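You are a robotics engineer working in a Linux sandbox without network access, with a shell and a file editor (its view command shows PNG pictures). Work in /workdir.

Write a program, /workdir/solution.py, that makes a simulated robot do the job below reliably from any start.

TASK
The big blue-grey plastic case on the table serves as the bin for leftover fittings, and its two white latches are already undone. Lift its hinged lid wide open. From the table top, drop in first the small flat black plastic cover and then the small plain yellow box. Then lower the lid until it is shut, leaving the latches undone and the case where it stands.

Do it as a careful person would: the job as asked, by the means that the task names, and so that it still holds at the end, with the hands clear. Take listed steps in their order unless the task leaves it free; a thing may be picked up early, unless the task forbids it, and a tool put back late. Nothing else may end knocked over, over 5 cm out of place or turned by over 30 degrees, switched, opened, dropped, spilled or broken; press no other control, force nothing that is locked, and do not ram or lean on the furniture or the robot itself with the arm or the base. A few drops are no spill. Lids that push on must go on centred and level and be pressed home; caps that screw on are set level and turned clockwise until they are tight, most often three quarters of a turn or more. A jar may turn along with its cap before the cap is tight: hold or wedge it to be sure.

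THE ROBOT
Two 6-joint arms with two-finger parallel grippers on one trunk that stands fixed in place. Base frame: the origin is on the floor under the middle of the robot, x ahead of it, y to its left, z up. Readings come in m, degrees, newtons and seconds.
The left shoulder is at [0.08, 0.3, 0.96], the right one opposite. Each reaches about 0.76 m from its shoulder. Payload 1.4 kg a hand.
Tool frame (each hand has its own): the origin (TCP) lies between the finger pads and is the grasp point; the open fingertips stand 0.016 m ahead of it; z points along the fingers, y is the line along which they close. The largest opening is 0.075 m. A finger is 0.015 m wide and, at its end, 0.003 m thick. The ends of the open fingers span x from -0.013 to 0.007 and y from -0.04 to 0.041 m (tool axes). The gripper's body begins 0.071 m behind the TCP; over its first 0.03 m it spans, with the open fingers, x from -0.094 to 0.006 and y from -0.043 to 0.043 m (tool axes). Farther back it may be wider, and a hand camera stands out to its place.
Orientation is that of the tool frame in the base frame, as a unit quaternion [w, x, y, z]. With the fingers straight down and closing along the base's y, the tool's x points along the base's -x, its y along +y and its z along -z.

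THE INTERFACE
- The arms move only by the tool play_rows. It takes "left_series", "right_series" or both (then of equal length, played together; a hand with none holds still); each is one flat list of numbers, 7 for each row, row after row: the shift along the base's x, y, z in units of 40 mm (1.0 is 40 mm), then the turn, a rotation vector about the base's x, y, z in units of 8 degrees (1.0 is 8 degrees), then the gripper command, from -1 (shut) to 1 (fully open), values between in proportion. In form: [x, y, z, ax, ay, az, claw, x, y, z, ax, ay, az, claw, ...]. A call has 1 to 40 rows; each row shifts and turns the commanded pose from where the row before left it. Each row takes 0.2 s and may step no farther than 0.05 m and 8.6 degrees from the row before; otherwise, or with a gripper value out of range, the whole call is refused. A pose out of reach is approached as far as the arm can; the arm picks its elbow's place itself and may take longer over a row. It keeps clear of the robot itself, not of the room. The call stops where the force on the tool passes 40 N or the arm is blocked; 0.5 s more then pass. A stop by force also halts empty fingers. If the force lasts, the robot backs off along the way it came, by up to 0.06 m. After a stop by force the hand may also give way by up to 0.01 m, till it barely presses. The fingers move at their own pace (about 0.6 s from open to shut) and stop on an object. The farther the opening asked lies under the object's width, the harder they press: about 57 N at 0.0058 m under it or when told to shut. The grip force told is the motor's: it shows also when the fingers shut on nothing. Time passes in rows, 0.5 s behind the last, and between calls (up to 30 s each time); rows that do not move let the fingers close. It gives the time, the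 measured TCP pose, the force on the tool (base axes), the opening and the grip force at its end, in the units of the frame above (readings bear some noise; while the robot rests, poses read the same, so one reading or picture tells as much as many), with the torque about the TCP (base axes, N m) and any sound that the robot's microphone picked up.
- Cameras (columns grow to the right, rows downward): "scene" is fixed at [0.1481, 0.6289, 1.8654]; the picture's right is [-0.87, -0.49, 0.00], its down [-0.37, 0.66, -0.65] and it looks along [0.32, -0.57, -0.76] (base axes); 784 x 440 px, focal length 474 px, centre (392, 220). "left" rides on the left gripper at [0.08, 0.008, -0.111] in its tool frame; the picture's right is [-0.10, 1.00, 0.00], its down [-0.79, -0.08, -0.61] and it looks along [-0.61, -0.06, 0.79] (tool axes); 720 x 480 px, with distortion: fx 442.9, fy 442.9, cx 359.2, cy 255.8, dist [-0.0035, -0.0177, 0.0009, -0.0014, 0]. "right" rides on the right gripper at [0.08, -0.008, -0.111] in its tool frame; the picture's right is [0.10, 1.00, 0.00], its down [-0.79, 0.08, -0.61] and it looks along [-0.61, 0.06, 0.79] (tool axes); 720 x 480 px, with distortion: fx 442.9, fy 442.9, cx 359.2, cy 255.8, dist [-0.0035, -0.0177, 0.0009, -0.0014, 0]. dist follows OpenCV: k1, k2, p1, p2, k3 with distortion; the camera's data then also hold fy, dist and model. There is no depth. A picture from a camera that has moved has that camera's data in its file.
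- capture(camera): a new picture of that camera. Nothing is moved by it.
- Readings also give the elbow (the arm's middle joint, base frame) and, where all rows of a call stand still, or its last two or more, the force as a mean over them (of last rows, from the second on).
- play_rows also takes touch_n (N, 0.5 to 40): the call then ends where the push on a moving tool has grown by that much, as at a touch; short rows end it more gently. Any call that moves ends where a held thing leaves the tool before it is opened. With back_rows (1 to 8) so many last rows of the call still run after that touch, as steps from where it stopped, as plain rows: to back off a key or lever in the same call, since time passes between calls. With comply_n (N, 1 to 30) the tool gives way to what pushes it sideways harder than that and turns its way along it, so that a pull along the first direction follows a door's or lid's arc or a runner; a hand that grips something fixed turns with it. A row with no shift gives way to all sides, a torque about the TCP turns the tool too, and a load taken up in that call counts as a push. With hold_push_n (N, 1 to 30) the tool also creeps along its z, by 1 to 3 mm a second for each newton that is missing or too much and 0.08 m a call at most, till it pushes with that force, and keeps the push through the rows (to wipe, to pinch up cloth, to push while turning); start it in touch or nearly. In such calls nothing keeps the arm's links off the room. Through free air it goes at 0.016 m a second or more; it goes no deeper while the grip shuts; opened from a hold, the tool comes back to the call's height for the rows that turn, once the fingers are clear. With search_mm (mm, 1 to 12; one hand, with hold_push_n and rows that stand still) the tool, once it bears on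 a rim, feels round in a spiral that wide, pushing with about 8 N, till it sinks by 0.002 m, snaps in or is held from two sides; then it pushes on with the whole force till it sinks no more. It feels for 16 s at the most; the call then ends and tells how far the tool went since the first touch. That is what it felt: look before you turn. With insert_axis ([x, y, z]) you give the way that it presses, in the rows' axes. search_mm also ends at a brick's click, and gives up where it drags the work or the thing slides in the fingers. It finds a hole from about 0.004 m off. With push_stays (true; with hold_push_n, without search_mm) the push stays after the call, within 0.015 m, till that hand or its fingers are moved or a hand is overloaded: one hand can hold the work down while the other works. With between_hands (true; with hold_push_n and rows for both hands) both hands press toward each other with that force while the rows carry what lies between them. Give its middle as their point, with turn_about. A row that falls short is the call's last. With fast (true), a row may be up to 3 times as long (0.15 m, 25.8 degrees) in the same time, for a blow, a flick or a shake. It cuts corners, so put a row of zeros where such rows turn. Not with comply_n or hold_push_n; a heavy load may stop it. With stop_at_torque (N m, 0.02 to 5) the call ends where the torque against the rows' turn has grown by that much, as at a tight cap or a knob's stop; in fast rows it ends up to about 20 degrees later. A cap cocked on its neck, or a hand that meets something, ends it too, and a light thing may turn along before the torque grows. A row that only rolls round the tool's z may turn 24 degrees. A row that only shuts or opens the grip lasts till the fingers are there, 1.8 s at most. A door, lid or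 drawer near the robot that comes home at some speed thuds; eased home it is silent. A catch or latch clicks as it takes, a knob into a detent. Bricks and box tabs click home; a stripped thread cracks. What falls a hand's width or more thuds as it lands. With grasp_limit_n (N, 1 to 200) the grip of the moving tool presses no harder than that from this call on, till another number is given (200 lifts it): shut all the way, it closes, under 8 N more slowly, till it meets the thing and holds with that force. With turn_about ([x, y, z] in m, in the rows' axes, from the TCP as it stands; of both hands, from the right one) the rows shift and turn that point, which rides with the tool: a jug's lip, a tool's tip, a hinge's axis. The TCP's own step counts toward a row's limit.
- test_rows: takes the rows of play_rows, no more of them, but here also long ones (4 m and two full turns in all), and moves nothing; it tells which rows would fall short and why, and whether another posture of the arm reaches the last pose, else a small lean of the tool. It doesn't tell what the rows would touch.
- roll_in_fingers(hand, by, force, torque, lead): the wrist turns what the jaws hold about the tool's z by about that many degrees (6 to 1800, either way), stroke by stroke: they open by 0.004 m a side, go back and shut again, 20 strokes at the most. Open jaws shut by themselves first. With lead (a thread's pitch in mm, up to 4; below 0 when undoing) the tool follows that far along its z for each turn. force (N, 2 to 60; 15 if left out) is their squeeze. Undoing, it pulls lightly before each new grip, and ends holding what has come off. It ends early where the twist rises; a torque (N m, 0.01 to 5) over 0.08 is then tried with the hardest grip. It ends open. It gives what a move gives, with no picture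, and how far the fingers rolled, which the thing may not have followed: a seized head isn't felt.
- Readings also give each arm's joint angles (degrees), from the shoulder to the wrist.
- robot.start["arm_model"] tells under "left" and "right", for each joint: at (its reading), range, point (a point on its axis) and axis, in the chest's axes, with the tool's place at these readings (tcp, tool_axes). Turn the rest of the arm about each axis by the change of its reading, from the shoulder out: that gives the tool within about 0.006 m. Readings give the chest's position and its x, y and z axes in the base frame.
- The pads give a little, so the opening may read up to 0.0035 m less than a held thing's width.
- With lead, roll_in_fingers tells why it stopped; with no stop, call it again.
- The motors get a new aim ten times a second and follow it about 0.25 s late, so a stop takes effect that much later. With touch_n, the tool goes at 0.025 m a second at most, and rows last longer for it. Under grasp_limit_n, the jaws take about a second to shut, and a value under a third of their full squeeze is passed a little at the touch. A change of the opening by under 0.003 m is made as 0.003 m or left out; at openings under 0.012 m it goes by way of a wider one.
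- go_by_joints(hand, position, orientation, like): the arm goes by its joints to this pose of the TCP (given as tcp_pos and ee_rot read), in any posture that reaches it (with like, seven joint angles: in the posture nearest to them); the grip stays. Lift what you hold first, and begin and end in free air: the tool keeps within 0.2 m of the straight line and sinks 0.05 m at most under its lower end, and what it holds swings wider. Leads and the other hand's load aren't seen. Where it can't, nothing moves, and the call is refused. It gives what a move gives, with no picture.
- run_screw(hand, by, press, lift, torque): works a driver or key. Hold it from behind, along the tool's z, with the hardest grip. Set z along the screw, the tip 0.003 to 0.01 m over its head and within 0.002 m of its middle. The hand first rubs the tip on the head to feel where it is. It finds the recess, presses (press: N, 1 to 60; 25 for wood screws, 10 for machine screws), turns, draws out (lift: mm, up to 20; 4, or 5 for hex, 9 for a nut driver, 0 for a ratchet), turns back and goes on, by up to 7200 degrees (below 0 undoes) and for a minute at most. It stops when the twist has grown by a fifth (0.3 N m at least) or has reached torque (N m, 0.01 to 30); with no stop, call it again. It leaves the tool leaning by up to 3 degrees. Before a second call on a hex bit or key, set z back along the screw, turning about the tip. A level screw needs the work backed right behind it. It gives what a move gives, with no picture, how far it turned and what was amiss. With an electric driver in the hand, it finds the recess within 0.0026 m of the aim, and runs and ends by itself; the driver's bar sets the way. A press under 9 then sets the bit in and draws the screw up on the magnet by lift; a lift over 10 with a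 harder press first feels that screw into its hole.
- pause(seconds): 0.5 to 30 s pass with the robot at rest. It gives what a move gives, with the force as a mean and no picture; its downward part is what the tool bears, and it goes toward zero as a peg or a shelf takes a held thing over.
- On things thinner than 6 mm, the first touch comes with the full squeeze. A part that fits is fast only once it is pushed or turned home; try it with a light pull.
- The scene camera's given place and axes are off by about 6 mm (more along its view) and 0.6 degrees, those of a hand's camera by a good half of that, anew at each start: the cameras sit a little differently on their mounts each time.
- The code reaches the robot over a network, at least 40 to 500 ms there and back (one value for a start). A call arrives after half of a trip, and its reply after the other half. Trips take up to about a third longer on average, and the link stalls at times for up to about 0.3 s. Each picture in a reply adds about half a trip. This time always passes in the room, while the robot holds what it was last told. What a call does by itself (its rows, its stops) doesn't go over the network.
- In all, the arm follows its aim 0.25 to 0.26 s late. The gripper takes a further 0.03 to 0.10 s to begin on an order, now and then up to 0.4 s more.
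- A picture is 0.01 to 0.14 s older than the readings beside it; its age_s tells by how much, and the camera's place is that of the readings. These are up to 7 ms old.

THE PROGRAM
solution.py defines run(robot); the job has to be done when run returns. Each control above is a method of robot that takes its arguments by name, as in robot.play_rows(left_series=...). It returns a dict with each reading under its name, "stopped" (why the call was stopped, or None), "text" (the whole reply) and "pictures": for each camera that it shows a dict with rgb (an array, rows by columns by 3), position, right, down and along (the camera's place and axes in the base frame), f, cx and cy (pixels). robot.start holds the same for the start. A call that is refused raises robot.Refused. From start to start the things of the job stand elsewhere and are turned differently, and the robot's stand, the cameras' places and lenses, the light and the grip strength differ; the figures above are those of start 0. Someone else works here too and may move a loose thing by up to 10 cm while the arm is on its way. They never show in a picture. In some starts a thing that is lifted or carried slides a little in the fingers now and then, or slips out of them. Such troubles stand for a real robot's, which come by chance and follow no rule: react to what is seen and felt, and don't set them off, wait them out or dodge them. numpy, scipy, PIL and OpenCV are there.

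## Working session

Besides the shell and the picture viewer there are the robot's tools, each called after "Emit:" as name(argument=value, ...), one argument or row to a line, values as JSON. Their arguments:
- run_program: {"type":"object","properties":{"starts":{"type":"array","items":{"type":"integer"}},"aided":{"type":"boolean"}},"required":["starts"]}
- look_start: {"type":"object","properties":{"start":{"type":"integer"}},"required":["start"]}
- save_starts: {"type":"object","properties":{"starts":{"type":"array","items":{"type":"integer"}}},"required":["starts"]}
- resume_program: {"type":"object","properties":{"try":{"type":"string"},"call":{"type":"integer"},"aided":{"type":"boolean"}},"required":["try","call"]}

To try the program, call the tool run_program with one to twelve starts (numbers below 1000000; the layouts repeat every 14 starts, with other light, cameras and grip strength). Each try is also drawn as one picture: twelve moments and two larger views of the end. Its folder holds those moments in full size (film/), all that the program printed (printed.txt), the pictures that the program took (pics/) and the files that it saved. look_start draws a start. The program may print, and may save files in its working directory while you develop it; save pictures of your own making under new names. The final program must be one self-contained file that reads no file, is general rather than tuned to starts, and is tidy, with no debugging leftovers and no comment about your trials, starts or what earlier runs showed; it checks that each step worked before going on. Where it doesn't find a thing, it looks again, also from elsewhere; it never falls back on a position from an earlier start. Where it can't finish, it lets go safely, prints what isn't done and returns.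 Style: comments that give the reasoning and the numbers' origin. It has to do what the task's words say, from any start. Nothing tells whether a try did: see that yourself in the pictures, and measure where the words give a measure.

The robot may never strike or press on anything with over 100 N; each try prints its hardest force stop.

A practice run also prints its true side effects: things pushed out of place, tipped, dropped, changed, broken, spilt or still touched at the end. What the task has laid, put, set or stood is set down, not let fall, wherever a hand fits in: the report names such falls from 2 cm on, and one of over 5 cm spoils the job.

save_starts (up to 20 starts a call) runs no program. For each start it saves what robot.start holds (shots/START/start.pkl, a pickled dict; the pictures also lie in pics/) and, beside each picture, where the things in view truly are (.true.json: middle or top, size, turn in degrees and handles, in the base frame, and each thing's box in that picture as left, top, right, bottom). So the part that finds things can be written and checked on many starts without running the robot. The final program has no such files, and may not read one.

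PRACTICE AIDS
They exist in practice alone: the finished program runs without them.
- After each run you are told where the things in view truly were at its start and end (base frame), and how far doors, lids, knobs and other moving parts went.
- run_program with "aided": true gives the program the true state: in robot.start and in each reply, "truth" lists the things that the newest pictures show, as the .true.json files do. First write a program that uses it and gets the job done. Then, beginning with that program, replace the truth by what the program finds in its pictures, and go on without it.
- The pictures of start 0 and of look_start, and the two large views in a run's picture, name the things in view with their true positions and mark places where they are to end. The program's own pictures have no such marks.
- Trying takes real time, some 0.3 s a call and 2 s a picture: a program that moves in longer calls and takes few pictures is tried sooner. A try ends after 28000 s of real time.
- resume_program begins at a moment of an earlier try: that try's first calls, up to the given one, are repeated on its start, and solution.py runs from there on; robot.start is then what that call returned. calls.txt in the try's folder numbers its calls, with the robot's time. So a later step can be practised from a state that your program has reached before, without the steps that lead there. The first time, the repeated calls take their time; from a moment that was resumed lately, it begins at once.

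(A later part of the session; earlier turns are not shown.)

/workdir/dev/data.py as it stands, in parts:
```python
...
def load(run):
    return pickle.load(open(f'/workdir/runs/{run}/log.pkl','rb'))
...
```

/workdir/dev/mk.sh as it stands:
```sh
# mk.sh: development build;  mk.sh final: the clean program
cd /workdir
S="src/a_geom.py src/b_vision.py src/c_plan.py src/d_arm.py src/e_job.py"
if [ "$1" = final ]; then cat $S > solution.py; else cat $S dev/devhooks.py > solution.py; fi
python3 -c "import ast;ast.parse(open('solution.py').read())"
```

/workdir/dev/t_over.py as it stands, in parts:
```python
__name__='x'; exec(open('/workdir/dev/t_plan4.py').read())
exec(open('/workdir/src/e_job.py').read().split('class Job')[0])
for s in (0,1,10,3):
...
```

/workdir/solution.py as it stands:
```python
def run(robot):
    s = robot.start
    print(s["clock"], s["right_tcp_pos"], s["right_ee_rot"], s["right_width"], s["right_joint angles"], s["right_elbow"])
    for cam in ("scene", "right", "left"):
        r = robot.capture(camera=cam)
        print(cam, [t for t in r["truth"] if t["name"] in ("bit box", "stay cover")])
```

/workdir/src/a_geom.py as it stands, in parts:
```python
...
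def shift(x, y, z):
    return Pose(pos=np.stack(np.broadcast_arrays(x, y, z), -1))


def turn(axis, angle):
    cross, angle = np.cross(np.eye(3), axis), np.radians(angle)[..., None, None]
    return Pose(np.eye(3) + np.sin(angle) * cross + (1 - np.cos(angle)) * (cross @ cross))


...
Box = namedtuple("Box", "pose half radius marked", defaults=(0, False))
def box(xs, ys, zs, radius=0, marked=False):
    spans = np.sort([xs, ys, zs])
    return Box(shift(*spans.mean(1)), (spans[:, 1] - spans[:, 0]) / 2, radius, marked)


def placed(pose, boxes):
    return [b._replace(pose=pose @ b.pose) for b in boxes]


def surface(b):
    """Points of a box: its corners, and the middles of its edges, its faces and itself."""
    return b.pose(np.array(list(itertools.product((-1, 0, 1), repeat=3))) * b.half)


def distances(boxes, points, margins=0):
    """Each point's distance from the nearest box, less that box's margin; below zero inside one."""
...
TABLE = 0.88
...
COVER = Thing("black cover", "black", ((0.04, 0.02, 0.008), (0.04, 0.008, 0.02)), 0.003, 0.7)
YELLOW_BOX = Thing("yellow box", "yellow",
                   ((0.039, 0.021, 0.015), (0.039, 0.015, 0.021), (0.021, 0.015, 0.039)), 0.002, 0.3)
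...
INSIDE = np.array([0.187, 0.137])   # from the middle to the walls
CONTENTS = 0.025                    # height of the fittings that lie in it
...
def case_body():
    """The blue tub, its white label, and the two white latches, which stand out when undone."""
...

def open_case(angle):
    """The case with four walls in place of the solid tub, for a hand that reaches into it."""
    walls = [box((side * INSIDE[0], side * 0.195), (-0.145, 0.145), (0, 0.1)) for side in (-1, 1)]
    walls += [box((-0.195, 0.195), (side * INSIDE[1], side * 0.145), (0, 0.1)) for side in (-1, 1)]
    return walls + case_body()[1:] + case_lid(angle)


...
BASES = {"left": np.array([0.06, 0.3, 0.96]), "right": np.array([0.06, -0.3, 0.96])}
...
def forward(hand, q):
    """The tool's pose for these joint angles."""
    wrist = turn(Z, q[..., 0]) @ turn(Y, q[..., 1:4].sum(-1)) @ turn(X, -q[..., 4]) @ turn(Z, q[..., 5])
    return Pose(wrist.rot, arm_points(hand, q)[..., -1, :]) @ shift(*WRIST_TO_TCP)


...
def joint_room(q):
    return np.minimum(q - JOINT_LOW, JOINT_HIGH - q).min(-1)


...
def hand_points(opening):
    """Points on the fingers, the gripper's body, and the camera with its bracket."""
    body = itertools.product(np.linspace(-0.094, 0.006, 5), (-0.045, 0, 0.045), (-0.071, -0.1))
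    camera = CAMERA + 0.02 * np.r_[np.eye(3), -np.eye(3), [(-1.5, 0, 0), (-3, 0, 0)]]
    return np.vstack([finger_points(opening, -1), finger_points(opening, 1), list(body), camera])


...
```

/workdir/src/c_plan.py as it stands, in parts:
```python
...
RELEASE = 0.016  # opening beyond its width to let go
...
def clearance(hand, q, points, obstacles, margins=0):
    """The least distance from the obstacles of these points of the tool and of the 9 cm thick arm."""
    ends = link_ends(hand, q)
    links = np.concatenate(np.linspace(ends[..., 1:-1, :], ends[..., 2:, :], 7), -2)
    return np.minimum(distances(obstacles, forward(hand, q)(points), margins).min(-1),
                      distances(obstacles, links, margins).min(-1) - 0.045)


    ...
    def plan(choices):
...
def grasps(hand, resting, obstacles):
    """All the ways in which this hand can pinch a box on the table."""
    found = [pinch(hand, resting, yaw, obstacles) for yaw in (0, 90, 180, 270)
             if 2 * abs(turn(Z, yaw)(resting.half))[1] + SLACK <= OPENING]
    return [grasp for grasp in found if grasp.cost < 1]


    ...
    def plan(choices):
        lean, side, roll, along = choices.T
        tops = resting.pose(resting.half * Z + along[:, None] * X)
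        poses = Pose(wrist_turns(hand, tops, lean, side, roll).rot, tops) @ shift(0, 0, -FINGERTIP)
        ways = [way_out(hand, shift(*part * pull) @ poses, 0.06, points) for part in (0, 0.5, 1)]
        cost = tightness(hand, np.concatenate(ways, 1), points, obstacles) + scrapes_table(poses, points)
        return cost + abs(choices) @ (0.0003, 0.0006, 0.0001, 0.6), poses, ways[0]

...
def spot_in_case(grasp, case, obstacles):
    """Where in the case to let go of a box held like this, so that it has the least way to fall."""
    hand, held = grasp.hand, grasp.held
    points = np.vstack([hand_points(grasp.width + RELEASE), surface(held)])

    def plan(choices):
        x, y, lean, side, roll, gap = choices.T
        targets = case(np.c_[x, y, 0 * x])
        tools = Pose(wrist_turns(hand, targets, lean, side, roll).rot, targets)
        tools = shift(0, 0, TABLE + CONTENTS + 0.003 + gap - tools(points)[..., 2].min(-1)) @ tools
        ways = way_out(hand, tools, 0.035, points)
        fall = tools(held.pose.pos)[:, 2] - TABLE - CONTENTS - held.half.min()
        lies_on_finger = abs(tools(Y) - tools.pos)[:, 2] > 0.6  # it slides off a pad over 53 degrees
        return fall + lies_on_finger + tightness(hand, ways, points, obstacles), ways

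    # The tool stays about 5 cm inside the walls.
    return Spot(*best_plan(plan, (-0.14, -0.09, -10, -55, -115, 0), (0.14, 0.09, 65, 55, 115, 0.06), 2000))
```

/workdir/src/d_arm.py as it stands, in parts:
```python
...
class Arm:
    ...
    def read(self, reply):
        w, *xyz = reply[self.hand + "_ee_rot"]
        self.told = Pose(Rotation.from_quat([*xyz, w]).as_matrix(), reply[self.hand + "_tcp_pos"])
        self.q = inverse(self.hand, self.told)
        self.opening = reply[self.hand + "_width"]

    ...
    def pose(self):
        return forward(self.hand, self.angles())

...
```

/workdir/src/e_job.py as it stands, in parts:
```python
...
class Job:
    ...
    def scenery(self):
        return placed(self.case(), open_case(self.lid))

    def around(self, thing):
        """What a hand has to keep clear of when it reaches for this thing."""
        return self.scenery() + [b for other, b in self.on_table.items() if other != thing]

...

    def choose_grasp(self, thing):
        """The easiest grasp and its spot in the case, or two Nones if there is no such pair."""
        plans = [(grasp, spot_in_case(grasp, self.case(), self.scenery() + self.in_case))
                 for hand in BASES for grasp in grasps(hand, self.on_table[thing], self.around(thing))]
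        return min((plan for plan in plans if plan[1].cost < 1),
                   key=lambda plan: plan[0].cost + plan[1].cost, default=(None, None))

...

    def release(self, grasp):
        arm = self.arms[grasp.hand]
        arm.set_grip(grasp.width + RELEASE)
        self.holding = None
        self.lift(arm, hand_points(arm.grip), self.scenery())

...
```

Emit:
resume_program(
  try="037_start4011",
  call=100,
  aided=true,
)

```text
start 4011: the program ran to its end; ended at 220 s after 3 calls; force stops 0; side effects: loose stay cover is still touched; yellow bit box is still touched; picture: runs/041_start4011/film.png
truly, at the start (base frame, m): hinge case lid middle [0.57, 0.159, 0.994], turned to -0.0 degrees (shut 0.0, open 100.0); stay cover middle [0.503, -0.121, 0.888], turned 116.0 degrees; hinge case middle [0.57, 0.16, 0.93], turned -30.0 degrees; bit box middle [0.41, -0.01, 0.919], turned -180.0 degrees; hinge case right latch middle [0.574, -0.053, 0.952], turned to 80.0 degrees (shut 0.0, open 80.0); pipe bender lever middle [0.532, 0.592, 0.945], turned to 0.0 degrees (shut 0.0, open 100.0); hinge case left latch middle [0.384, 0.057, 0.952], turned to 80.0 degrees (shut 0.0, open 80.0); socket parts drawer middle [0.524, 0.157, 0.749], slid to 0.0 (shut 0.0, open 0.372); last length of the pipe in the bender middle [0.58, 0.574, 0.92], turned to 0.0 degrees (shut 0.0, open 30.0); breakers drawer middle [0.524, 0.612, 0.749], slid to 0.0 (shut 0.0, open 0.372); small wall unit middle [0.41, -0.68, 0.725], turned -90.0 degrees; pipe bender roller middle [0.556, 0.71, 0.92], turned to 0.0 degrees (shut 0.0, open 360.0)
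truly, at the end (base frame, m): hinge case lid middle [0.659, 0.315, 1.127], turned to 96.8 degrees (shut 0.0, open 100.0); hinge case middle [0.57, 0.16, 0.93], turned -30.0 degrees; bit box middle [0.407, 0.011, 0.924], turned -174.0 degrees; cup hinge middle [0.568, 0.165, 0.895], turned -35.0 degrees; cup hinge middle [0.419, 0.146, 0.895], turned -29.0 degrees; cup hinge middle [0.464, 0.224, 0.895], turned -28.0 degrees; hinge plate middle [0.636, 0.095, 0.889], turned -36.0 degrees; cup hinge middle [0.612, 0.242, 0.895], turned -24.0 degrees; hinge plate middle [0.673, 0.158, 0.889], turned -30.0 degrees; cup hinge middle [0.509, 0.302, 0.895], turned -36.0 degrees; hinge case right latch middle [0.574, -0.052, 0.952], turned to 80.0 degrees (shut 0.0, open 80.0); pipe bender lever middle [0.532, 0.592, 0.945], turned to 0.0 degrees (shut 0.0, open 100.0); last length of the pipe in the bender middle [0.58, 0.574, 0.92], turned to 0.0 degrees (shut 0.0, open 30.0); insulating tape middle [0.79, -0.06, 0.889], turned -90.0 degrees; pipe bender roller middle [0.556, 0.71, 0.92], turned to 0.0 degrees (shut 0.0, open 360.0); breakers drawer middle [0.524, 0.612, 0.749], slid to 0.0 (shut 0.0, open 0.372)
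truly, parts that move: hinge case lid turns from 0 (shut) to 100 (open) degrees: -0 at the start, -0 to 96.8 on the way, 96.8 at the end; hinge case right latch turns from 0 (shut) to 80 (open) degrees: 80 at the start, 80 to 80 on the way, 80 at the end; pipe bender lever turns from 0 (shut) to 100 (open) degrees: 0 at the start, 0 to 0 on the way, 0 at the end; hinge case left latch turns from 0 (shut) to 80 (open) degrees: 80 at the start, 80 to 80 on the way, 80 at the end; socket parts drawer slides from 0 (shut) to 372 (open) mm: 0 at the start, 0 to 0 on the way, 0 at the end; last length of the pipe in the bender turns from 0 (shut) to 30 (open) degrees: 0 at the start, 0 to 0 on the way, 0 at the end; breakers drawer slides from 0 (shut) to 372 (open) mm: 0 at the start, 0 to 0 on the way, 0 at the end; pipe bender roller turns from 0 (shut) to 360 (open) degrees: 0 at the start, 0 to 0 on the way, 0 at the end
219.5 [0.5153, 0.1387, 0.9579] [0.375, -0.471, 0.756, 0.256] 0.0394 [39.3, 50.9, 0.0, 50.3, 28.1, 68.5, -14.2] [0.234, -0.1579, 1.127]
scene [{'name': 'stay cover', 'centre': [0.513, 0.148, 0.96], 'size': [0.08, 0.04, 0.016], 'yaw': -114.0, 'tilt': 56, 'foot_top_z': [0.922, 0.998]}, {'name': 'bit box', 'centre': [0.407, 0.011, 0.924], 'size': [0.042, 0.03, 0.078], 'yaw': -174.0, 'tilt': 29, 'foot_top_z': [0.88, 0.968]}]
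right [{'name': 'bit box', 'centre': [0.407, 0.011, 0.924], 'size': [0.042, 0.03, 0.078], 'yaw': -174.0, 'tilt': 29, 'foot_top_z': [0.88, 0.968]}]
left [{'name': 'bit box', 'centre': [0.407, 0.011, 0.924], 'size': [0.042, 0.03, 0.078], 'yaw': -174.0, 'tilt': 29, 'foot_top_z': [0.88, 0.968]}]
```

```bash
cd /workdir; ls runs/041_start4011/pics runs/041_start4011/film; python3 - <<'E'
import cv2,glob,numpy as np,sys
sys.path.insert(0,'dev')
fs=sorted(glob.glob('runs/041_start4011/pics/*.png'))
print(fs)
sc=[f for f in fs if 'scene' in f][-1]
im=cv2.imread(sc)
import json
j=json.load(open(sc[:-4]+'.json')); print({k:j[k] for k in j if k!='rgb'})
P=np.array([0.42,0.01,0.95])-np.array(j['position'])
u=j['cx']+j['f']*P@np.array(j['right'])/(P@np.array(j['along'])); v=j['cy']+j['f']*P@np.array(j['down'])/(P@np.array(j['along']))
u,v=int(u),int(v)
c=cv2.resize(im[max(v-70,0):v+70,u-90:u+90],None,fx=5,fy=5,interpolation=cv2.INTER_CUBIC)
c=(255*(c/255.)**0.6).astype(np.uint8)
r=cv2.imread([f for f in fs if 'right' in f][-1]); l=cv2.imread([f for f in fs if 'left' in f][-1])
out=np.zeros((max(c.shape[0],960),c.shape[1]+720,3),np.uint8)
out[:c.shape[0],:c.shape[1]]=c; out[:480,c.shape[1]:]=r; out[480:960,c.shape[1]:]=l
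cv2.imwrite('dev/z.png',out)
E
```

```text
runs/041_start4011/film:
00_206s.png
01_206s.png
02_219s.png
03_219s.png
04_219s.png
05_219s.png
06_220s.png
07_220s.png
08_220s.png
09_220s.png
10_220s.png
11_220s.png

runs/041_start4011/pics:
131_scene.json
131_scene.png
132_right.json
132_right.png
133_left.json
133_left.png
['runs/041_start4011/pics/131_scene.png', 'runs/041_start4011/pics/132_right.png', 'runs/041_start4011/pics/133_left.png']
{'position': [0.143, -0.5323, 1.8993], 'right': [0.9224, -0.3862, 0.0], 'down': [-0.2886, -0.6893, -0.6645], 'along': [0.2567, 0.613, -0.7473], 'f': 386.6, 'cx': 392.0, 'cy': 220.0, 'age_s': 0.109}
```

View /workdir/dev/z.png

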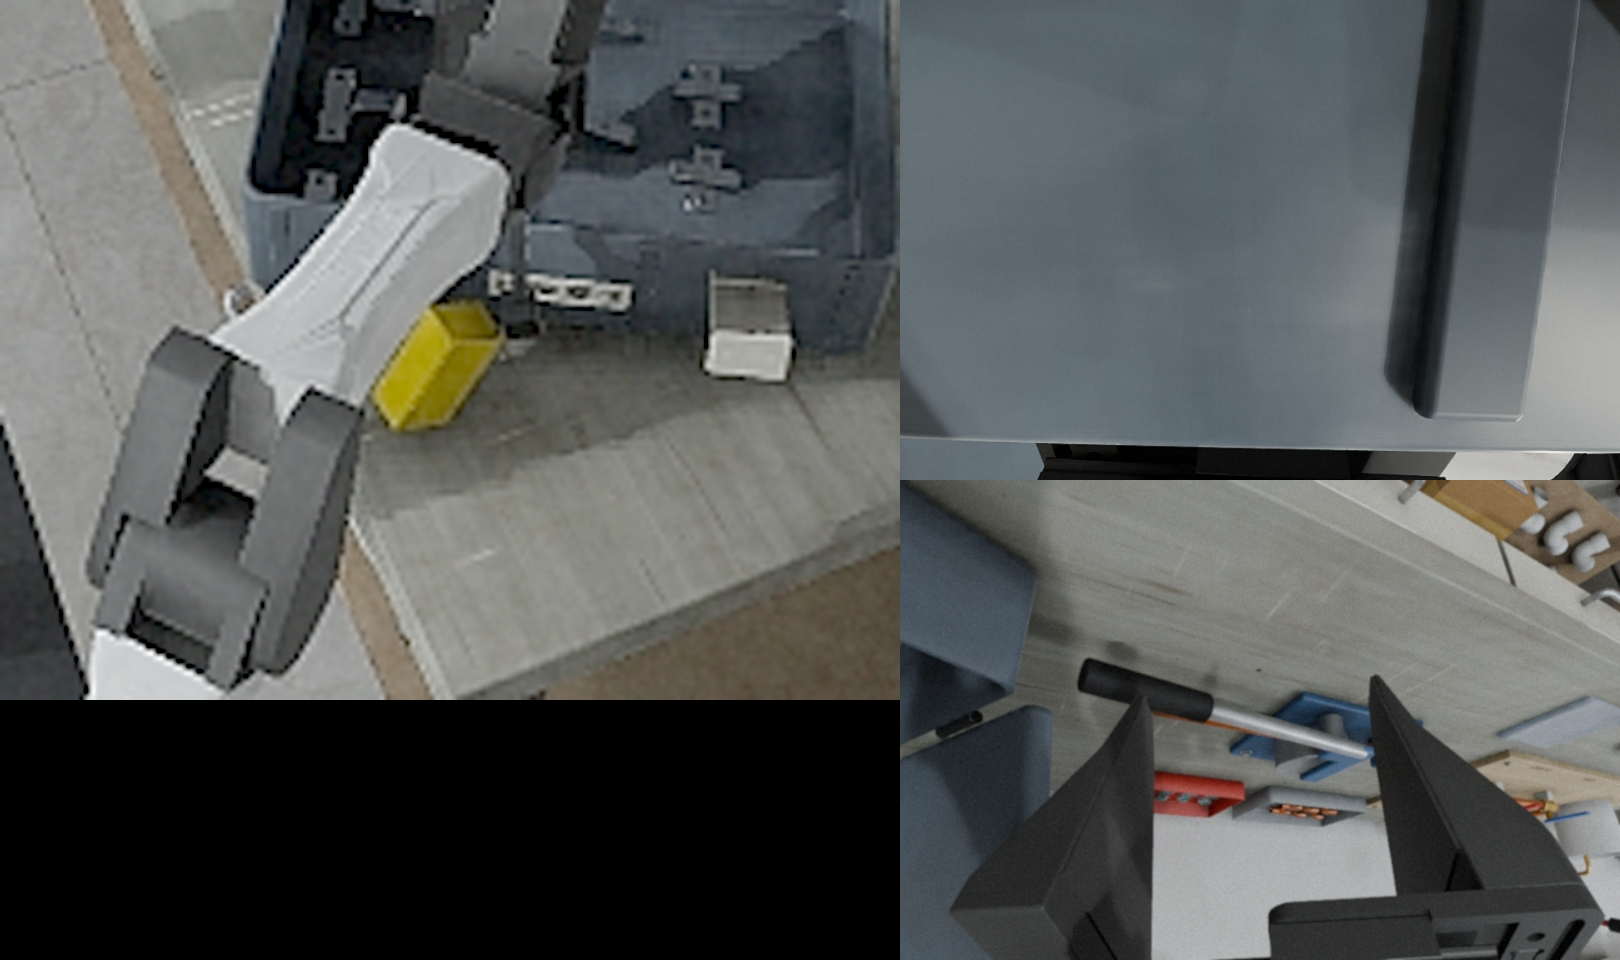

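```bash
cd /workdir; bash dev/mk.sh final; cp solution.py dev/sol_ref.py; cat > dev/t_spot.py <<'E'
import sys; sys.path.insert(0,'/workdir/dev')
from sol_ref import *
from multiprocessing import Pool
L=[(.57,.21,.481,-.072,144),(.57,.16,.396,-.117,13),(.57,.16,.432,-.131,-17),(.57,.11,.407,-.181,-144),(.57,.11,.384,-.188,175),
(.57,.16,.373,-.121,72),(.57,.16,.396,-.116,12),(.62,.16,.471,-.137,161),(.57,.11,.404,-.172,-165),(.57,.11,.50,-.17,-30),
(.57,.16,.488,-.119,-14),(.57,.16,.473,-.118,116),(.57,.16,.453,-.125,15),(.57,.16,.496,-.117,-162)]
def ring(w,h):
    return [box((s*0.195,s*(0.195+w)),(-0.145-w,0.145+w),(0,h)) for s in (-1,1)]+[box((-0.195,0.195),(s*0.145,s*(0.145+w)),(0,h)) for s in (-1,1)]
def one(a):
    i,seed=a
    cx,cy,x,y,yaw=L[i]; rng=np.random.default_rng(seed*100+i)
    if seed: x+=rng.normal(0,.02); y+=rng.normal(0,.01); yaw+=rng.uniform(-60,60)
    case=shift(cx,cy,TABLE)@turn(Z,-30)
    yb=Box(shift(cx-.16,cy-.17,TABLE+.039)@turn(Z,180),np.array([.021,.015,.039]),.002,True)
    cov=Box(shift(x,y,TABLE+.008)@turn(Z,yaw),np.array([.04,.02,.008]),.003,True)
    sc=placed(case,open_case(96)); out=[]
    for thing,rest,others in (('c',cov,[yb]),('y',yb,[])):
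        gs=[g for h in BASES for g in grasps(h,rest,sc+others)]
        row=[]
        for extra in ([],[b._replace(half=b.half+0.015) for b in others],placed(case,ring(0.2,0.1))):
            inc=[] if thing=='c' else [Box(shift(*case((0.0,-0.03,0))[:2],TABLE+CONTENTS),np.array([.035,.035,.02]))]
            ps=[(g,spot_in_case(g,case,sc+extra+inc)) for g in gs]
            ps=[p for p in ps if p[1].cost<1]
            if not ps: row.append((np.nan,)*4); continue
            g,s=min(ps,key=lambda p:p[0].cost+p[1].cost)
            pts=np.vstack([hand_points(g.width+RELEASE),surface(g.held)])
            tool=forward(g.hand,s.way[0]); low=tool(surface(g.held))[:,2].min()-TABLE-CONTENTS
            row.append((g.cost*1e3,s.cost*1e3,low*1e3,clearance(g.hand,s.way,pts,[yb]).min()*1e3 if thing=='c' else np.nan))
        out.append(row)
    return np.array(out)
if __name__=='__main__':
    np.set_printoptions(precision=0,suppress=True,linewidth=170)
    jobs=[(i,s) for s in range(4) for i in range(14)]
    with Pool() as p: R=np.array(p.map(one,jobs))
    for j,r in list(zip(jobs,R))[:14]: print(j,r[0].ravel(),'|',r[1][[0,2],:3].ravel())
    for t in (0,1):
        for v in range(3): print('thing',t,'variant',v,'mean',np.nanmean(R[:,t,v,:3],0),'max',np.nanmax(R[:,t,v,:3],0),'none',np.isnan(R[:,t,v,0]).sum(),'near box',np.sort(R[:,t,v,3])[:6])
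E
nproc; time python3 dev/t_spot.py
```

```text
2
Still running in the background as job /tmp/bash_jobs.1000/7b64ce3fc53c (pid 10141).
```

```bash
cat /tmp/bash_jobs.1000/7b64ce3fc53c/stdout /tmp/bash_jobs.1000/7b64ce3fc53c/stderr | grep -v Warn | head -40
```

```text
2
(0, 0) [ 18.   3.   3. 116.  18.   3.   3. 116.  18.   3.   3. 116.] | [30. 22.  4. 30. 22.  4.]
(1, 0) [11.  6.  3. 92. 11.  6.  3. 92. 11.  6.  3. 92.] | [ 6. 38.  3.  6. 45. 13.]
(2, 0) [ 11.   3.   3. 135.  11.   3.   3. 135.  11.   3.   3. 103.] | [ 6. 38.  3.  6. 45. 13.]
(3, 0) [ 4. 19.  3. 99.  4. 19.  3. 99.  4. 17.  5. 93.] | [ 6. 29.  3.  6. 32.  3.]
(4, 0) [ 16.   3.   3. 128.  16.   3.   3. 128.  16.   3.   3. 128.] | [ 6. 29.  3.  6. 32.  3.]
(5, 0) [  2.  42.  10.  12.  50.   3.   3. 157.  50.   3.   3. 138.] | [ 6. 38.  3.  6. 45. 13.]
(6, 0) [ 10.   6.   3. 132.  10.   6.   3. 132.  10.   6.   3. 132.] | [ 6. 38.  3.  6. 45. 13.]
(7, 0) [ 12.   3.   3. 123.  12.   3.   3. 123.  12.   3.   3. 113.] | [ 9. 50.  3.  9. 68. 37.]
(8, 0) [  1.  31.   5.  76.   1.  31.   5.  76.   1.  35.   3. 115.] | [ 6. 29.  3.  6. 32.  3.]
(9, 0) [10. 18.  3. 99. 10. 18.  3. 99. 10. 17.  3. 93.] | [ 6. 29.  3.  6. 32.  3.]
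(10, 0) [ 14.   3.   3. 101.  14.   3.   3. 101.  14.   3.   3. 101.] | [ 6. 38.  3.  6. 45. 13.]
(11, 0) [  2.  43.  11.   4.  53.   3.   3. 105.  53.   3.   3. 105.] | [ 6. 38.  3.  6. 45. 13.]
(12, 0) [ 25.   3.   3. 146.  25.   3.   3. 146.  25.   3.   3. 146.] | [ 6. 38.  3.  6. 45. 13.]
(13, 0) [  9.  32.  10.   1.  40.   3.   3. 109.  40.   3.   3. 109.] | [ 6. 38.  3.  6. 45. 13.]
thing 0 variant 0 mean [13. 17.  5.] max [57. 56. 20.] none 0 near box [-9.  1.  4.  5.  5.  6.]
thing 0 variant 1 mean [17. 16.  6.] max [57. 63. 26.] none 0 near box [40. 40. 44. 44. 49. 75.]
thing 0 variant 2 mean [20. 14.  5.] max [60. 78. 48.] none 0 near box [57. 78. 82. 90. 91. 91.]
thing 1 variant 0 mean [ 8. 35.  3.] max [30. 50.  4.] none 0 near box [nan nan nan nan nan nan]
thing 1 variant 1 mean [ 8. 35.  3.] max [30. 50.  4.] none 0 near box [nan nan nan nan nan nan]
thing 1 variant 2 mean [ 8. 42. 11.] max [30. 68. 37.] none 0 near box [nan nan nan nan nan nan]

real	10m53.470s
user	20m59.100s
sys	0m28.660s
```

```bash
cd /workdir; cat > dev/t_spot2.py <<'E'
import sys; sys.path.insert(0,'/workdir/dev')
from t_spot import *
def detail(i):
    cx,cy,x,y,yaw=L[i]
    case=shift(cx,cy,TABLE)@turn(Z,-30)
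    yb=Box(shift(cx-.16,cy-.17,TABLE+.039)@turn(Z,180),np.array([.021,.015,.039]),.002,True)
    cov=Box(shift(x,y,TABLE+.008)@turn(Z,yaw),np.array([.04,.02,.008]),.003,True)
    sc=placed(case,open_case(96)); txt=[]
    for g in [g for h in BASES for g in grasps(h,cov,sc+[yb])]:
        zt=cov.pose.rot.T@g.pose.rot[:,2]; yt=cov.pose.rot.T@g.pose.rot[:,1]
        pts=hand_points(g.opening)
        t=f"{i} {g.hand} cost {g.cost*1e3:.0f} tilt {np.degrees(np.arctan2(abs(zt[0]),-zt[2])):.0f} side {np.degrees(np.arcsin(yt[2])):.0f} twist {np.degrees(np.arcsin(yt[0])):.0f} along {(cov.pose.inv()@g.pose)(PINCH)[0]*1e3:.0f} room {joint_room(g.way).min():.0f} elbow {g.way[:,2].min():.0f} free {clearance(g.hand,g.way,pts,sc+[yb]).min()*1e3:.0f}"
        for m in (0,0.01):
            s=spot_in_case(g,case,sc+[yb._replace(half=yb.half+m)])
            pts=np.vstack([hand_points(g.width+RELEASE),surface(g.held)]); tool=forward(g.hand,s.way[0])
            t+=f" | spot {s.cost*1e3:.0f} low {(tool(surface(g.held))[:,2].min()-TABLE-CONTENTS)*1e3:.0f} mid {(tool(g.held.pose.pos)[2]-TABLE-CONTENTS)*1e3:.0f} case {clearance(g.hand,s.way,pts,sc).min()*1e3:.0f} box {clearance(g.hand,s.way,pts,[yb]).min()*1e3:.0f}"
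        txt.append(t)
    return '\n'.join(txt)
if __name__=='__main__':
    with Pool() as p:
        for t in p.map(detail,[5,11,13,8]): print(t)
E
time python3 dev/t_spot2.py
```

```text
5 left cost 65 tilt 3 side -6 twist 7 along -1 room 0 elbow 28 free 12 | spot 3 low 3 mid 11 case 46 box 104 | spot 3 low 3 mid 11 case 46 box 104
5 left cost 50 tilt 28 side 0 twist -1 along 23 room 15 elbow 37 free 9 | spot 3 low 3 mid 11 case 52 box 157 | spot 3 low 3 mid 11 case 52 box 157
5 right cost 2 tilt 4 side -0 twist -0 along 0 room 19 elbow 73 free 24 | spot 52 low 22 mid 60 case 27 box 25 | spot 58 low 8 mid 37 case 11 box 56
5 right cost 22 tilt 29 side -0 twist 12 along -0 room 5 elbow 102 free 87 | spot 54 low 21 mid 62 case 24 box 25 | spot 50 low 10 mid 54 case 23 box 42
11 left cost 53 tilt 37 side -0 twist -11 along 5 room 15 elbow 37 free 9 | spot 3 low 3 mid 11 case 25 box 105 | spot 3 low 3 mid 11 case 25 box 105
11 right cost 2 tilt 4 side -0 twist -0 along 0 room 5 elbow 43 free 24 | spot 46 low 14 mid 53 case 21 box 26 | spot 55 low 25 mid 63 case 23 box 38
11 right cost 1 tilt 1 side -0 twist -0 along 0 room 5 elbow 42 free 34 | spot 50 low 19 mid 57 case 27 box 22 | spot 59 low 23 mid 53 case 19 box 88
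13 left cost 53 tilt 36 side 7 twist 2 along 9 room 4 elbow 26 free 44 | spot 4 low 3 mid 12 case 28 box 113 | spot 4 low 3 mid 12 case 28 box 113
13 left cost 40 tilt 50 side -4 twist -10 along 0 room 10 elbow 32 free 41 | spot 3 low 3 mid 11 case 39 box 109 | spot 3 low 3 mid 11 case 39 box 109
13 right cost 9 tilt 23 side -0 twist 2 along -0 room 35 elbow 65 free 22 | spot 37 low 15 mid 45 case 23 box 23 | spot 56 low 31 mid 57 case 18 box 93
8 left cost 43 tilt 35 side 6 twist 9 along 0 room 3 elbow 35 free 46 | spot 6 low 3 mid 14 case 35 box 103 | spot 6 low 3 mid 14 case 35 box 103
8 left cost 40 tilt 50 side -4 twist -12 along -2 room 13 elbow 35 free 42 | spot 3 low 3 mid 11 case 60 box 139 | spot 3 low 3 mid 11 case 60 box 139
8 right cost 1 tilt 0 side 0 twist -0 along -2 room 13 elbow 62 free 31 | spot 31 low 5 mid 36 case 20 box 76 | spot 31 low 5 mid 36 case 20 box 76
real	0m15.344s
user	0m27.477s
sys	0m1.230s
```

```bash
cd /workdir; python3 - <<'E'
import glob,pickle,os,numpy as np
n=0
for f in sorted(glob.glob('runs/*/log.pkl')):
    try: shots=pickle.load(open(f,'rb'))['shots']
    except Exception as e: continue
    tr=[(s['call'],s['truth'].get('bit box'),s['truth'].get('stay cover')) for s in shots if s.get('truth')]
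    tr=[t for t in tr if t[1] and t[2]]
    if len(tr)<8: continue
    n+=1
    b0=np.array(tr[0][1]['centre'])
    log=open(os.path.dirname(f)+'/log.txt').read().split('\n') if os.path.exists(os.path.dirname(f)+'/log.txt') else []
    # first yellow sighting after the cover's last carry
    idx=[i for i,l in enumerate(log) if l.startswith('CARRY True')]
    after=[l for l in log[idx[0]:] if l.startswith('FIND yellow') and 'None' not in l][:1] if idx else []
    if after and ', 78,' not in after[0]: print(f,after)
print(n,'aided runs with logs')
E
```

```text
Traceback (most recent call last):
  File "<stdin>", line 6, in <module>
KeyError: 'call'
```

```bash
cd /workdir; python3 - <<'E'
import glob,os
n=0
for f in sorted(glob.glob('runs/*/log.txt')):
    log=open(f).read().split('\n')
    idx=[i for i,l in enumerate(log) if l.startswith('CARRY True')]
    after=[l for l in log[idx[0]:] if l.startswith('FIND yellow') and 'None' not in l][:1] if idx else []
    if after:
        n+=1
        if ', 78,' not in after[0]: print(f,after)
print(n,'runs with logs')
E
python3 - <<'E'
p='/workdir/src/e_job.py'
s=open(p).read()
import re
i=s.index('    def choose_grasp'); print(s[i:i+700])
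print([l for l in s.split('\n') if 'holding' in l or 'release(' in l or 'around(' in l])
E
```

```text
27 runs with logs
    def choose_grasp(self, thing):
        """The easiest grasp and its spot in the case, or two Nones if there is no such pair."""
        plans = [(grasp, spot_in_case(grasp, self.case(), self.scenery() + self.in_case))
                 for hand in BASES for grasp in grasps(hand, self.on_table[thing], self.around(thing))]
        return min((plan for plan in plans if plan[1].cost < 1),
                   key=lambda plan: plan[0].cost + plan[1].cost, default=(None, None))

    def reach(self, thing, grasp):
        """Bring the fingers to the thing. Returns the pose there, or None if it lies otherwise.

        A last look from just before it takes out the errors that the arm has in this po
['        self.holding = None          # the grasp on the thing that is being carried', '    def around(self, thing):', '                 for hand in BASES for grasp in grasps(hand, self.on_table[thing], self.around(thing))]', '        obstacles = self.around(thing)', '    def release(self, grasp):', '        self.holding = None', '            self.holding = grasp', '                self.lift(arm, np.r_[hand_points(grasp.width), load], self.around(thing))', '            print(f"The {thing.name} {\'slipped out of\' if self.holding else \'is not well in\'} the fingers.")', '        self.release(grasp)', '            self.holding = grasp', '        if grasp := self.holding:', '            self.release(grasp)']
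```

```bash
cd /workdir; cat > solution.py <<'E'
def run(robot):
    r = robot.capture(camera="scene")
    print([t for t in r["truth"] if t["name"] in ("bit box", "stay cover")])
    robot.play_rows(right_series=[0, 0, 0, 0, 0, 0, 0.6] * 3)
    robot.pause(seconds=2)
    r = robot.capture(camera="scene")
    print([t for t in r["truth"] if t["name"] in ("bit box", "stay cover")])
E
```

```text
(no output)
```

Emit:
resume_program(
  try="037_start4011",
  call=99,
  aided=true,
)

```text
start 4011: the program ran to its end; ended at 220 s after 4 calls; force stops 0; side effects: none; picture: runs/042_start4011/film.png
truly, at the start (base frame, m): hinge case lid middle [0.57, 0.159, 0.994], turned to -0.0 degrees (shut 0.0, open 100.0); stay cover middle [0.503, -0.121, 0.888], turned 116.0 degrees; hinge case middle [0.57, 0.16, 0.93], turned -30.0 degrees; bit box middle [0.41, -0.01, 0.919], turned -180.0 degrees; hinge case right latch middle [0.574, -0.053, 0.952], turned to 80.0 degrees (shut 0.0, open 80.0); pipe bender lever middle [0.532, 0.592, 0.945], turned to 0.0 degrees (shut 0.0, open 100.0); hinge case left latch middle [0.384, 0.057, 0.952], turned to 80.0 degrees (shut 0.0, open 80.0); socket parts drawer middle [0.524, 0.157, 0.749], slid to 0.0 (shut 0.0, open 0.372); last length of the pipe in the bender middle [0.58, 0.574, 0.92], turned to 0.0 degrees (shut 0.0, open 30.0); breakers drawer middle [0.524, 0.612, 0.749], slid to 0.0 (shut 0.0, open 0.372); small wall unit middle [0.41, -0.68, 0.725], turned -90.0 degrees; pipe bender roller middle [0.556, 0.71, 0.92], turned to 0.0 degrees (shut 0.0, open 360.0)
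truly, at the end (base frame, m): hinge case lid middle [0.66, 0.315, 1.127], turned to 96.9 degrees (shut 0.0, open 100.0); hinge case middle [0.57, 0.16, 0.93], turned -30.0 degrees; bit box middle [0.41, -0.01, 0.919], turned -180.0 degrees; cup hinge middle [0.568, 0.165, 0.895], turned -35.0 degrees; cup hinge middle [0.464, 0.224, 0.895], turned -28.0 degrees; hinge case right latch middle [0.574, -0.052, 0.952], turned to 80.0 degrees (shut 0.0, open 80.0); hinge plate middle [0.636, 0.095, 0.889], turned -36.0 degrees; cup hinge middle [0.612, 0.242, 0.895], turned -24.0 degrees; hinge plate middle [0.673, 0.158, 0.889], turned -30.0 degrees; cup hinge middle [0.509, 0.302, 0.895], turned -36.0 degrees; pipe bender lever middle [0.532, 0.592, 0.945], turned to 0.0 degrees (shut 0.0, open 100.0); last length of the pipe in the bender middle [0.58, 0.574, 0.92], turned to 0.0 degrees (shut 0.0, open 30.0); insulating tape middle [0.79, -0.06, 0.889], turned -90.0 degrees; pipe bender roller middle [0.556, 0.71, 0.92], turned to 0.0 degrees (shut 0.0, open 360.0); breakers drawer middle [0.524, 0.612, 0.749], slid to 0.0 (shut 0.0, open 0.372)
truly, parts that move: hinge case lid turns from 0 (shut) to 100 (open) degrees: -0 at the start, -0 to 96.9 on the way, 96.9 at the end; hinge case right latch turns from 0 (shut) to 80 (open) degrees: 80 at the start, 80 to 80 on the way, 80 at the end; pipe bender lever turns from 0 (shut) to 100 (open) degrees: 0 at the start, 0 to 0 on the way, 0 at the end; hinge case left latch turns from 0 (shut) to 80 (open) degrees: 80 at the start, 80 to 80 on the way, 80 at the end; socket parts drawer slides from 0 (shut) to 372 (open) mm: 0 at the start, 0 to 0 on the way, 0 at the end; last length of the pipe in the bender turns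 from 0 (shut) to 30 (open) degrees: 0 at the start, 0 to 0 on the way, 0 at the end; breakers drawer slides from 0 (shut) to 372 (open) mm: 0 at the start, 0 to 0 on the way, 0 at the end; pipe bender roller turns from 0 (shut) to 360 (open) degrees: 0 at the start, 0 to 0 on the way, 0 at the end
[{'name': 'stay cover', 'centre': [0.494, 0.118, 1.046], 'size': [0.08, 0.04, 0.016], 'yaw': -110.0, 'tilt': 61, 'foot_top_z': [1.006, 1.086]}, {'name': 'bit box', 'centre': [0.41, -0.01, 0.919], 'size': [0.042, 0.03, 0.078], 'yaw': -180.0, 'tilt': 0, 'foot_top_z': [0.88, 0.958]}]
[{'name': 'stay cover', 'centre': [0.535, 0.185, 0.907], 'size': [0.08, 0.04, 0.016], 'yaw': -157.0, 'tilt': 13, 'foot_top_z': [0.891, 0.924]}, {'name': 'bit box', 'centre': [0.41, -0.01, 0.919], 'size': [0.042, 0.03, 0.078], 'yaw': -180.0, 'tilt': 0, 'foot_top_z': [0.88, 0.958]}]
```

```bash
cd /workdir; python3 - <<'E'
import glob
def sub(p,old,new):
    s=open(p).read(); assert s.count(old)==1,(p,old); open(p,'w').write(s.replace(old,new))
sub('src/a_geom.py','''def open_case(angle):
    """The case with four walls in place of the solid tub, for a hand that reaches into it."""
    walls = [box((side * INSIDE[0], side * 0.195), (-0.145, 0.145), (0, 0.1)) for side in (-1, 1)]
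    walls += [box((-0.195, 0.195), (side * INSIDE[1], side * 0.145), (0, 0.1)) for side in (-1, 1)]
''','''def open_case(angle, beside=0.0):
    """The case with four walls in place of the solid tub, for a hand that reaches into it.

    The walls can be made thicker, to take in whatever stands up to this far beside them."""
    x, y = 0.195 + beside, 0.145 + beside
    walls = [box((side * INSIDE[0], side * x), (-y, y), (0, 0.1)) for side in (-1, 1)]
    walls += [box((-x, x), (side * INSIDE[1], side * y), (0, 0.1)) for side in (-1, 1)]
''')
sub('src/e_job.py','''        """The easiest grasp and its spot in the case, or two Nones if there is no such pair."""
        plans = [(grasp, spot_in_case(grasp, self.case(), self.scenery() + self.in_case))
                 for hand in BASES for grasp in grasps(hand, self.on_table[thing], self.around(thing))]
        return min((plan for plan in plans if plan[1].cost < 1),
                   key=lambda plan: plan[0].cost + plan[1].cost, default=(None, None))
''','''        """The easiest grasp and its spot in the case, or two Nones if there is no such pair.

        With the fingers inside, the camera, 14 cm from them, must not dip among the things outside.
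        The things may be dropped in, so a sure grasp counts twice as much as a short fall."""
        obstacles = placed(self.case(), open_case(self.lid, beside=0.2)) + self.in_case
        plans = [(grasp, spot_in_case(grasp, self.case(), obstacles))
                 for hand in BASES for grasp in grasps(hand, self.on_table[thing], self.around(thing))]
        return min((plan for plan in plans if plan[1].cost < 1),
                   key=lambda plan: 2 * plan[0].cost + plan[1].cost, default=(None, None))
''')
E
bash dev/mk.sh final; cp solution.py dev/sol_new.py; awk 'length>112' solution.py; cat > dev/t_spot3.py <<'E'
import sys; sys.path.insert(0,'/workdir/dev')
from sol_new import *
from t_spot import L
from multiprocessing import Pool
def one(a):
    i,seed=a
    cx,cy,x,y,yaw=L[i]; rng=np.random.default_rng(seed*100+i+7)
    case=shift(cx,cy,TABLE)@turn(Z,-30); sc=placed(case,open_case(96)); wide=placed(case,open_case(96,0.2))
    yb=Box(shift(cx-.16,cy-.17,TABLE+.039)@turn(Z,180),np.array([.021,.015,.039]),.002,True)
    if seed==0: rest,others,inc=Box(shift(x,y,TABLE+.008)@turn(Z,yaw),np.array([.04,.02,.008]),.003,True),[yb],[]
    else:
        inc=[Box(shift(*case((rng.uniform(-.1,.1),rng.uniform(-.08,0),0))[:2],TABLE+CONTENTS),np.array([.035,.035,.02]))]; others=[]
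        if seed==1: rest=yb
        else:
            thing=COVER if seed==2 else YELLOW_BOX
            if seed==2: others,inc=[yb],[]
            half=np.array(thing.rests[0 if seed==2 else rng.integers(3)])
            while True:
                rest=Box(shift(cx+rng.uniform(-.19,-.04),cy+rng.uniform(-.29,-.15),TABLE+half[2])@turn(Z,rng.uniform(0,180)),half,.002,True)
                if distances(placed(case,case_body())+others,surface(rest)).min()>0.004: break
    gs=[g for h in BASES for g in grasps(h,rest,sc+others)]; row=[]
    for obs,w in ((sc,1),(wide,2)):
        ps=[(g,spot_in_case(g,case,obs+inc)) for g in gs]; ps=[p for p in ps if p[1].cost<1]
        if not ps: row.append((np.nan,)*6); continue
        g,s=min(ps,key=lambda p:w*p[0].cost+p[1].cost)
        pts=np.vstack([hand_points(g.width+RELEASE),surface(g.held)])
        tool=forward(g.hand,s.way[0]); low=tool(surface(g.held))[:,2].min()-TABLE-CONTENTS
        row.append((len(ps),g.cost*1e3,s.cost*1e3,low*1e3,clearance(g.hand,s.way,pts,sc).min()*1e3,clearance(g.hand,s.way,pts,[yb]).min()*1e3 if others else np.nan))
    return np.array(row)
if __name__=='__main__':
    np.set_printoptions(precision=0,suppress=True,linewidth=170)
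    jobs=[(i,0) for i in range(14)]+[(i,1) for i in (0,1,2,3,4,7)]+[(i,2) for i in range(14)]+[(i,s) for s in (3,4) for i in range(14)]
    with Pool() as p: R=np.array(p.map(one,jobs,1))
    for j,r in list(zip(jobs,R))[:20]: print(j,r[0],r[1])
    S=np.array([min(s,3) for _,s in jobs])
    for s in range(4):
        for v in (0,1): r=R[S==s,v]; print('set',s,'new' if v else 'old','mean',np.nanmean(r[:,:5],0),'max',np.nanmax(r[:,:4],0),'min clear',np.nanmin(r[:,4]).round(),np.sort(r[:,5])[:2],'none',np.isnan(r[:,0]).sum(),'of',len(r))
E
time python3 dev/t_spot3.py 2>&1 | grep -v Warn
```

```text
(0, 0) [  3.  18.   3.   3.  28. 116.] [  3.  18.   3.   3.  28. 116.]
(1, 0) [ 3. 11.  6.  3. 24. 92.] [ 3. 11.  6.  3. 24. 92.]
(2, 0) [  3.  11.   3.   3.  43. 135.] [  3.  11.   3.   3.  28. 103.]
(3, 0) [ 1.  4. 19.  3. 22. 99.] [ 1.  4. 17.  5. 22. 93.]
(4, 0) [  3.  16.   3.   3.  40. 128.] [ 3.  1. 22.  7. 19. 91.]
(5, 0) [ 4.  2. 42. 10. 21. 12.] [ 4.  2. 58.  8. 11. 56.]
(6, 0) [  3.  10.   6.   3.  44. 132.] [  3.  10.   6.   3.  44. 132.]
(7, 0) [  3.  12.   3.   3.  35. 123.] [  3.  12.   3.   3.  41. 113.]
(8, 0) [ 3.  1. 31.  5. 20. 76.] [  3.   1.  35.   3.  24. 115.]
(9, 0) [ 3. 10. 18.  3. 22. 99.] [ 3. 10. 17.  3. 22. 93.]
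(10, 0) [  2.  14.   3.   3.  25. 101.] [  2.  14.   3.   3.  25. 101.]
(11, 0) [ 3.  2. 43. 11. 23.  4.] [ 3.  1. 58.  8. 12. 57.]
(12, 0) [  3.  25.   3.   3.  41. 146.] [  3.  25.   3.   3.  41. 146.]
(13, 0) [ 3.  9. 32. 10. 21.  1.] [ 3.  9. 60. 30. 21. 90.]
(0, 1) [ 5. 30. 22.  3. 23. nan] [ 5. 30. 22.  3. 23. nan]
(1, 1) [ 5.  6. 42. 12. 21. nan] [ 5. 16. 25.  8. 22. nan]
(2, 1) [ 5.  6. 37.  4. 20. nan] [ 5.  6. 45. 13. 22. nan]
(3, 1) [ 6.  6. 26.  3. 25. nan] [ 6.  6. 26.  3. 25. nan]
(4, 1) [ 6. 10. 29.  8. 25. nan] [ 6.  6. 32.  3. 31. nan]
(7, 1) [ 5.  9. 46. 17. 22. nan] [ 5.  9. 68. 37. 22. nan]
set 0 old mean [ 3. 10. 15.  5. 29.] max [ 4. 25. 43. 11.] min clear 20.0 [1. 4.] none 0 of 14
set 0 new mean [ 3.  9. 21.  6. 26.] max [ 4. 25. 60. 30.] min clear 11.0 [56. 57.] none 0 of 14
set 1 old mean [ 5. 11. 34.  8. 22.] max [ 6. 30. 46. 17.] min clear 20.0 [nan nan] none 0 of 6
set 1 new mean [ 5. 12. 37. 11. 24.] max [ 6. 30. 68. 37.] min clear 22.0 [nan nan] none 0 of 6
set 2 old mean [ 2. 32. 26.  7. 25.] max [ 3. 63. 40. 18.] min clear 20.0 [-1. -1.] none 2 of 14
set 2 new mean [ 2. 30. 37. 12. 25.] max [ 3. 63. 62. 30.] min clear 10.0 [77. 88.] none 2 of 14
set 3 old mean [ 4. 15. 20.  5. 32.] max [ 7. 59. 52. 21.] min clear 18.0 [nan nan] none 0 of 28
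set 3 new mean [ 4. 14. 27.  8. 29.] max [ 7. 59. 70. 47.] min clear 6.0 [nan nan] none 0 of 28
real	3m33.139s
user	6m49.368s
sys	0m10.130s
```

```bash
cd /workdir; python3 - <<'E'
def sub(p,old,new):
    s=open(p).read(); assert s.count(old)==1,(p,old); open(p,'w').write(s.replace(old,new))
sub('src/e_job.py','''        With the fingers inside, the camera, 14 cm from them, must not dip among the things outside.
        The things may be dropped in, so a sure grasp counts twice as much as a short fall."""
''','''        With the fingers inside, the camera, 14 cm from them, must not dip among the things outside."""
''')
sub('src/e_job.py','key=lambda plan: 2 * plan[0].cost + plan[1].cost','key=lambda plan: plan[0].cost + plan[1].cost')
sub('src/c_plan.py','''    """Where in the case to let go of a box held like this, so that it has the least way to fall."""
''','''    """Where in the case to let go of a box held like this, so that it has a short way to fall.

    It may be dropped in, so the fall counts only a third against room for the hand and a sure grasp."""
''')
sub('src/c_plan.py','return fall + lies_on_finger','return fall / 3 + lies_on_finger')
E
bash dev/mk.sh final; cp solution.py dev/sol_new.py; awk 'length>112' solution.py; sed -i 's/for obs,w in ((sc,1),(wide,2)):/for obs,w in ((wide,1),):/; s/print(j,r\[0\],r\[1\])/print(j,r[0])/; s/for v in (0,1):/for v in (0,):/' dev/t_spot3.py; time python3 dev/t_spot3.py 2>&1 | grep -v Warn
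```

```text
(0, 0) [  3.  18.   1.   3.  28. 116.]
(1, 0) [  3.  11.   2.   3.  35. 116.]
(2, 0) [  3.  11.   1.   3.  45. 118.]
(3, 0) [ 1.  4. 12.  3. 32. 96.]
(4, 0) [ 3.  1. 13.  4. 29. 98.]
(5, 0) [  4.   2.  23.  43.  22. 112.]
(6, 0) [  3.  10.   2.   3.  30. 102.]
(7, 0) [  3.  12.   1.   3.  24. 172.]
(8, 0) [  3.   1.  13.   3.  41. 102.]
(9, 0) [ 3. 10. 12.  3. 32. 95.]
(10, 0) [  2.  14.   1.   3.  25. 101.]
(11, 0) [ 3.  1. 25. 42. 22. 95.]
(12, 0) [  3.  25.   1.   3.  41. 146.]
(13, 0) [  3.   9.  22.  48.  23. 113.]
(0, 1) [ 5.  8. 24. 41. 24. nan]
(1, 1) [ 5.  6. 18. 22. 24. nan]
(2, 1) [ 5.  6. 18. 22. 24. nan]
(3, 1) [ 6.  6. 11.  3. 27. nan]
(4, 1) [ 6.  6. 14. 12. 35. nan]
(7, 1) [ 5.  9. 23. 38. 23. nan]
set 0 old mean [ 3.  9.  9. 12. 31.] max [ 4. 25. 25. 48.] min clear 22.0 [95. 95.] none 0 of 14
set 1 old mean [ 5.  7. 18. 23. 26.] max [ 6.  9. 24. 41.] min clear 23.0 [nan nan] none 0 of 6
set 2 old mean [ 2. 31. 15. 25. 28.] max [ 3. 63. 26. 63.] min clear 21.0 [59. 87.] none 2 of 14
set 3 old mean [ 4. 13. 10. 12. 32.] max [ 7. 59. 25. 50.] min clear 22.0 [nan nan] none 0 of 28
real	2m19.861s
user	4m30.025s
sys	0m5.239s
```

```bash
cd /workdir; bash dev/mk.sh final; md5sum solution.py; diff old/final_15600aaa.py solution.py
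```

```text
26cafb3f940173dff838c798d703326b  solution.py
163,166c163,169
< def open_case(angle):
<     """The case with four walls in place of the solid tub, for a hand that reaches into it."""
<     walls = [box((side * INSIDE[0], side * 0.195), (-0.145, 0.145), (0, 0.1)) for side in (-1, 1)]
<     walls += [box((-0.195, 0.195), (side * INSIDE[1], side * 0.145), (0, 0.1)) for side in (-1, 1)]
---
> def open_case(angle, beside=0.0):
>     """The case with four walls in place of the solid tub, for a hand that reaches into it.
> 
>     The walls can be made thicker, to take in whatever stands up to this far beside them."""
>     x, y = 0.195 + beside, 0.145 + beside
>     walls = [box((side * INSIDE[0], side * x), (-y, y), (0, 0.1)) for side in (-1, 1)]
>     walls += [box((-x, x), (side * INSIDE[1], side * y), (0, 0.1)) for side in (-1, 1)]
880c883,885
<     """Where in the case to let go of a box held like this, so that it has the least way to fall."""
---
>     """Where in the case to let go of a box held like this, so that it has a short way to fall.
> 
>     It may be dropped in, so the fall counts only a third against room for the hand and a sure grasp."""
892c897
<         return fall + lies_on_finger + tightness(hand, ways, points, obstacles), ways
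---
>         return fall / 3 + lies_on_finger + tightness(hand, ways, points, obstacles), ways
1304,1305c1309,1313
<         """The easiest grasp and its spot in the case, or two Nones if there is no such pair."""
<         plans = [(grasp, spot_in_case(grasp, self.case(), self.scenery() + self.in_case))
---
>         """The easiest grasp and its spot in the case, or two Nones if there is no such pair.
> 
>         With the fingers inside, the camera, 14 cm from them, must not dip among the things outside."""
>         obstacles = placed(self.case(), open_case(self.lid, beside=0.2)) + self.in_case
>         plans = [(grasp, spot_in_case(grasp, self.case(), obstacles))
```

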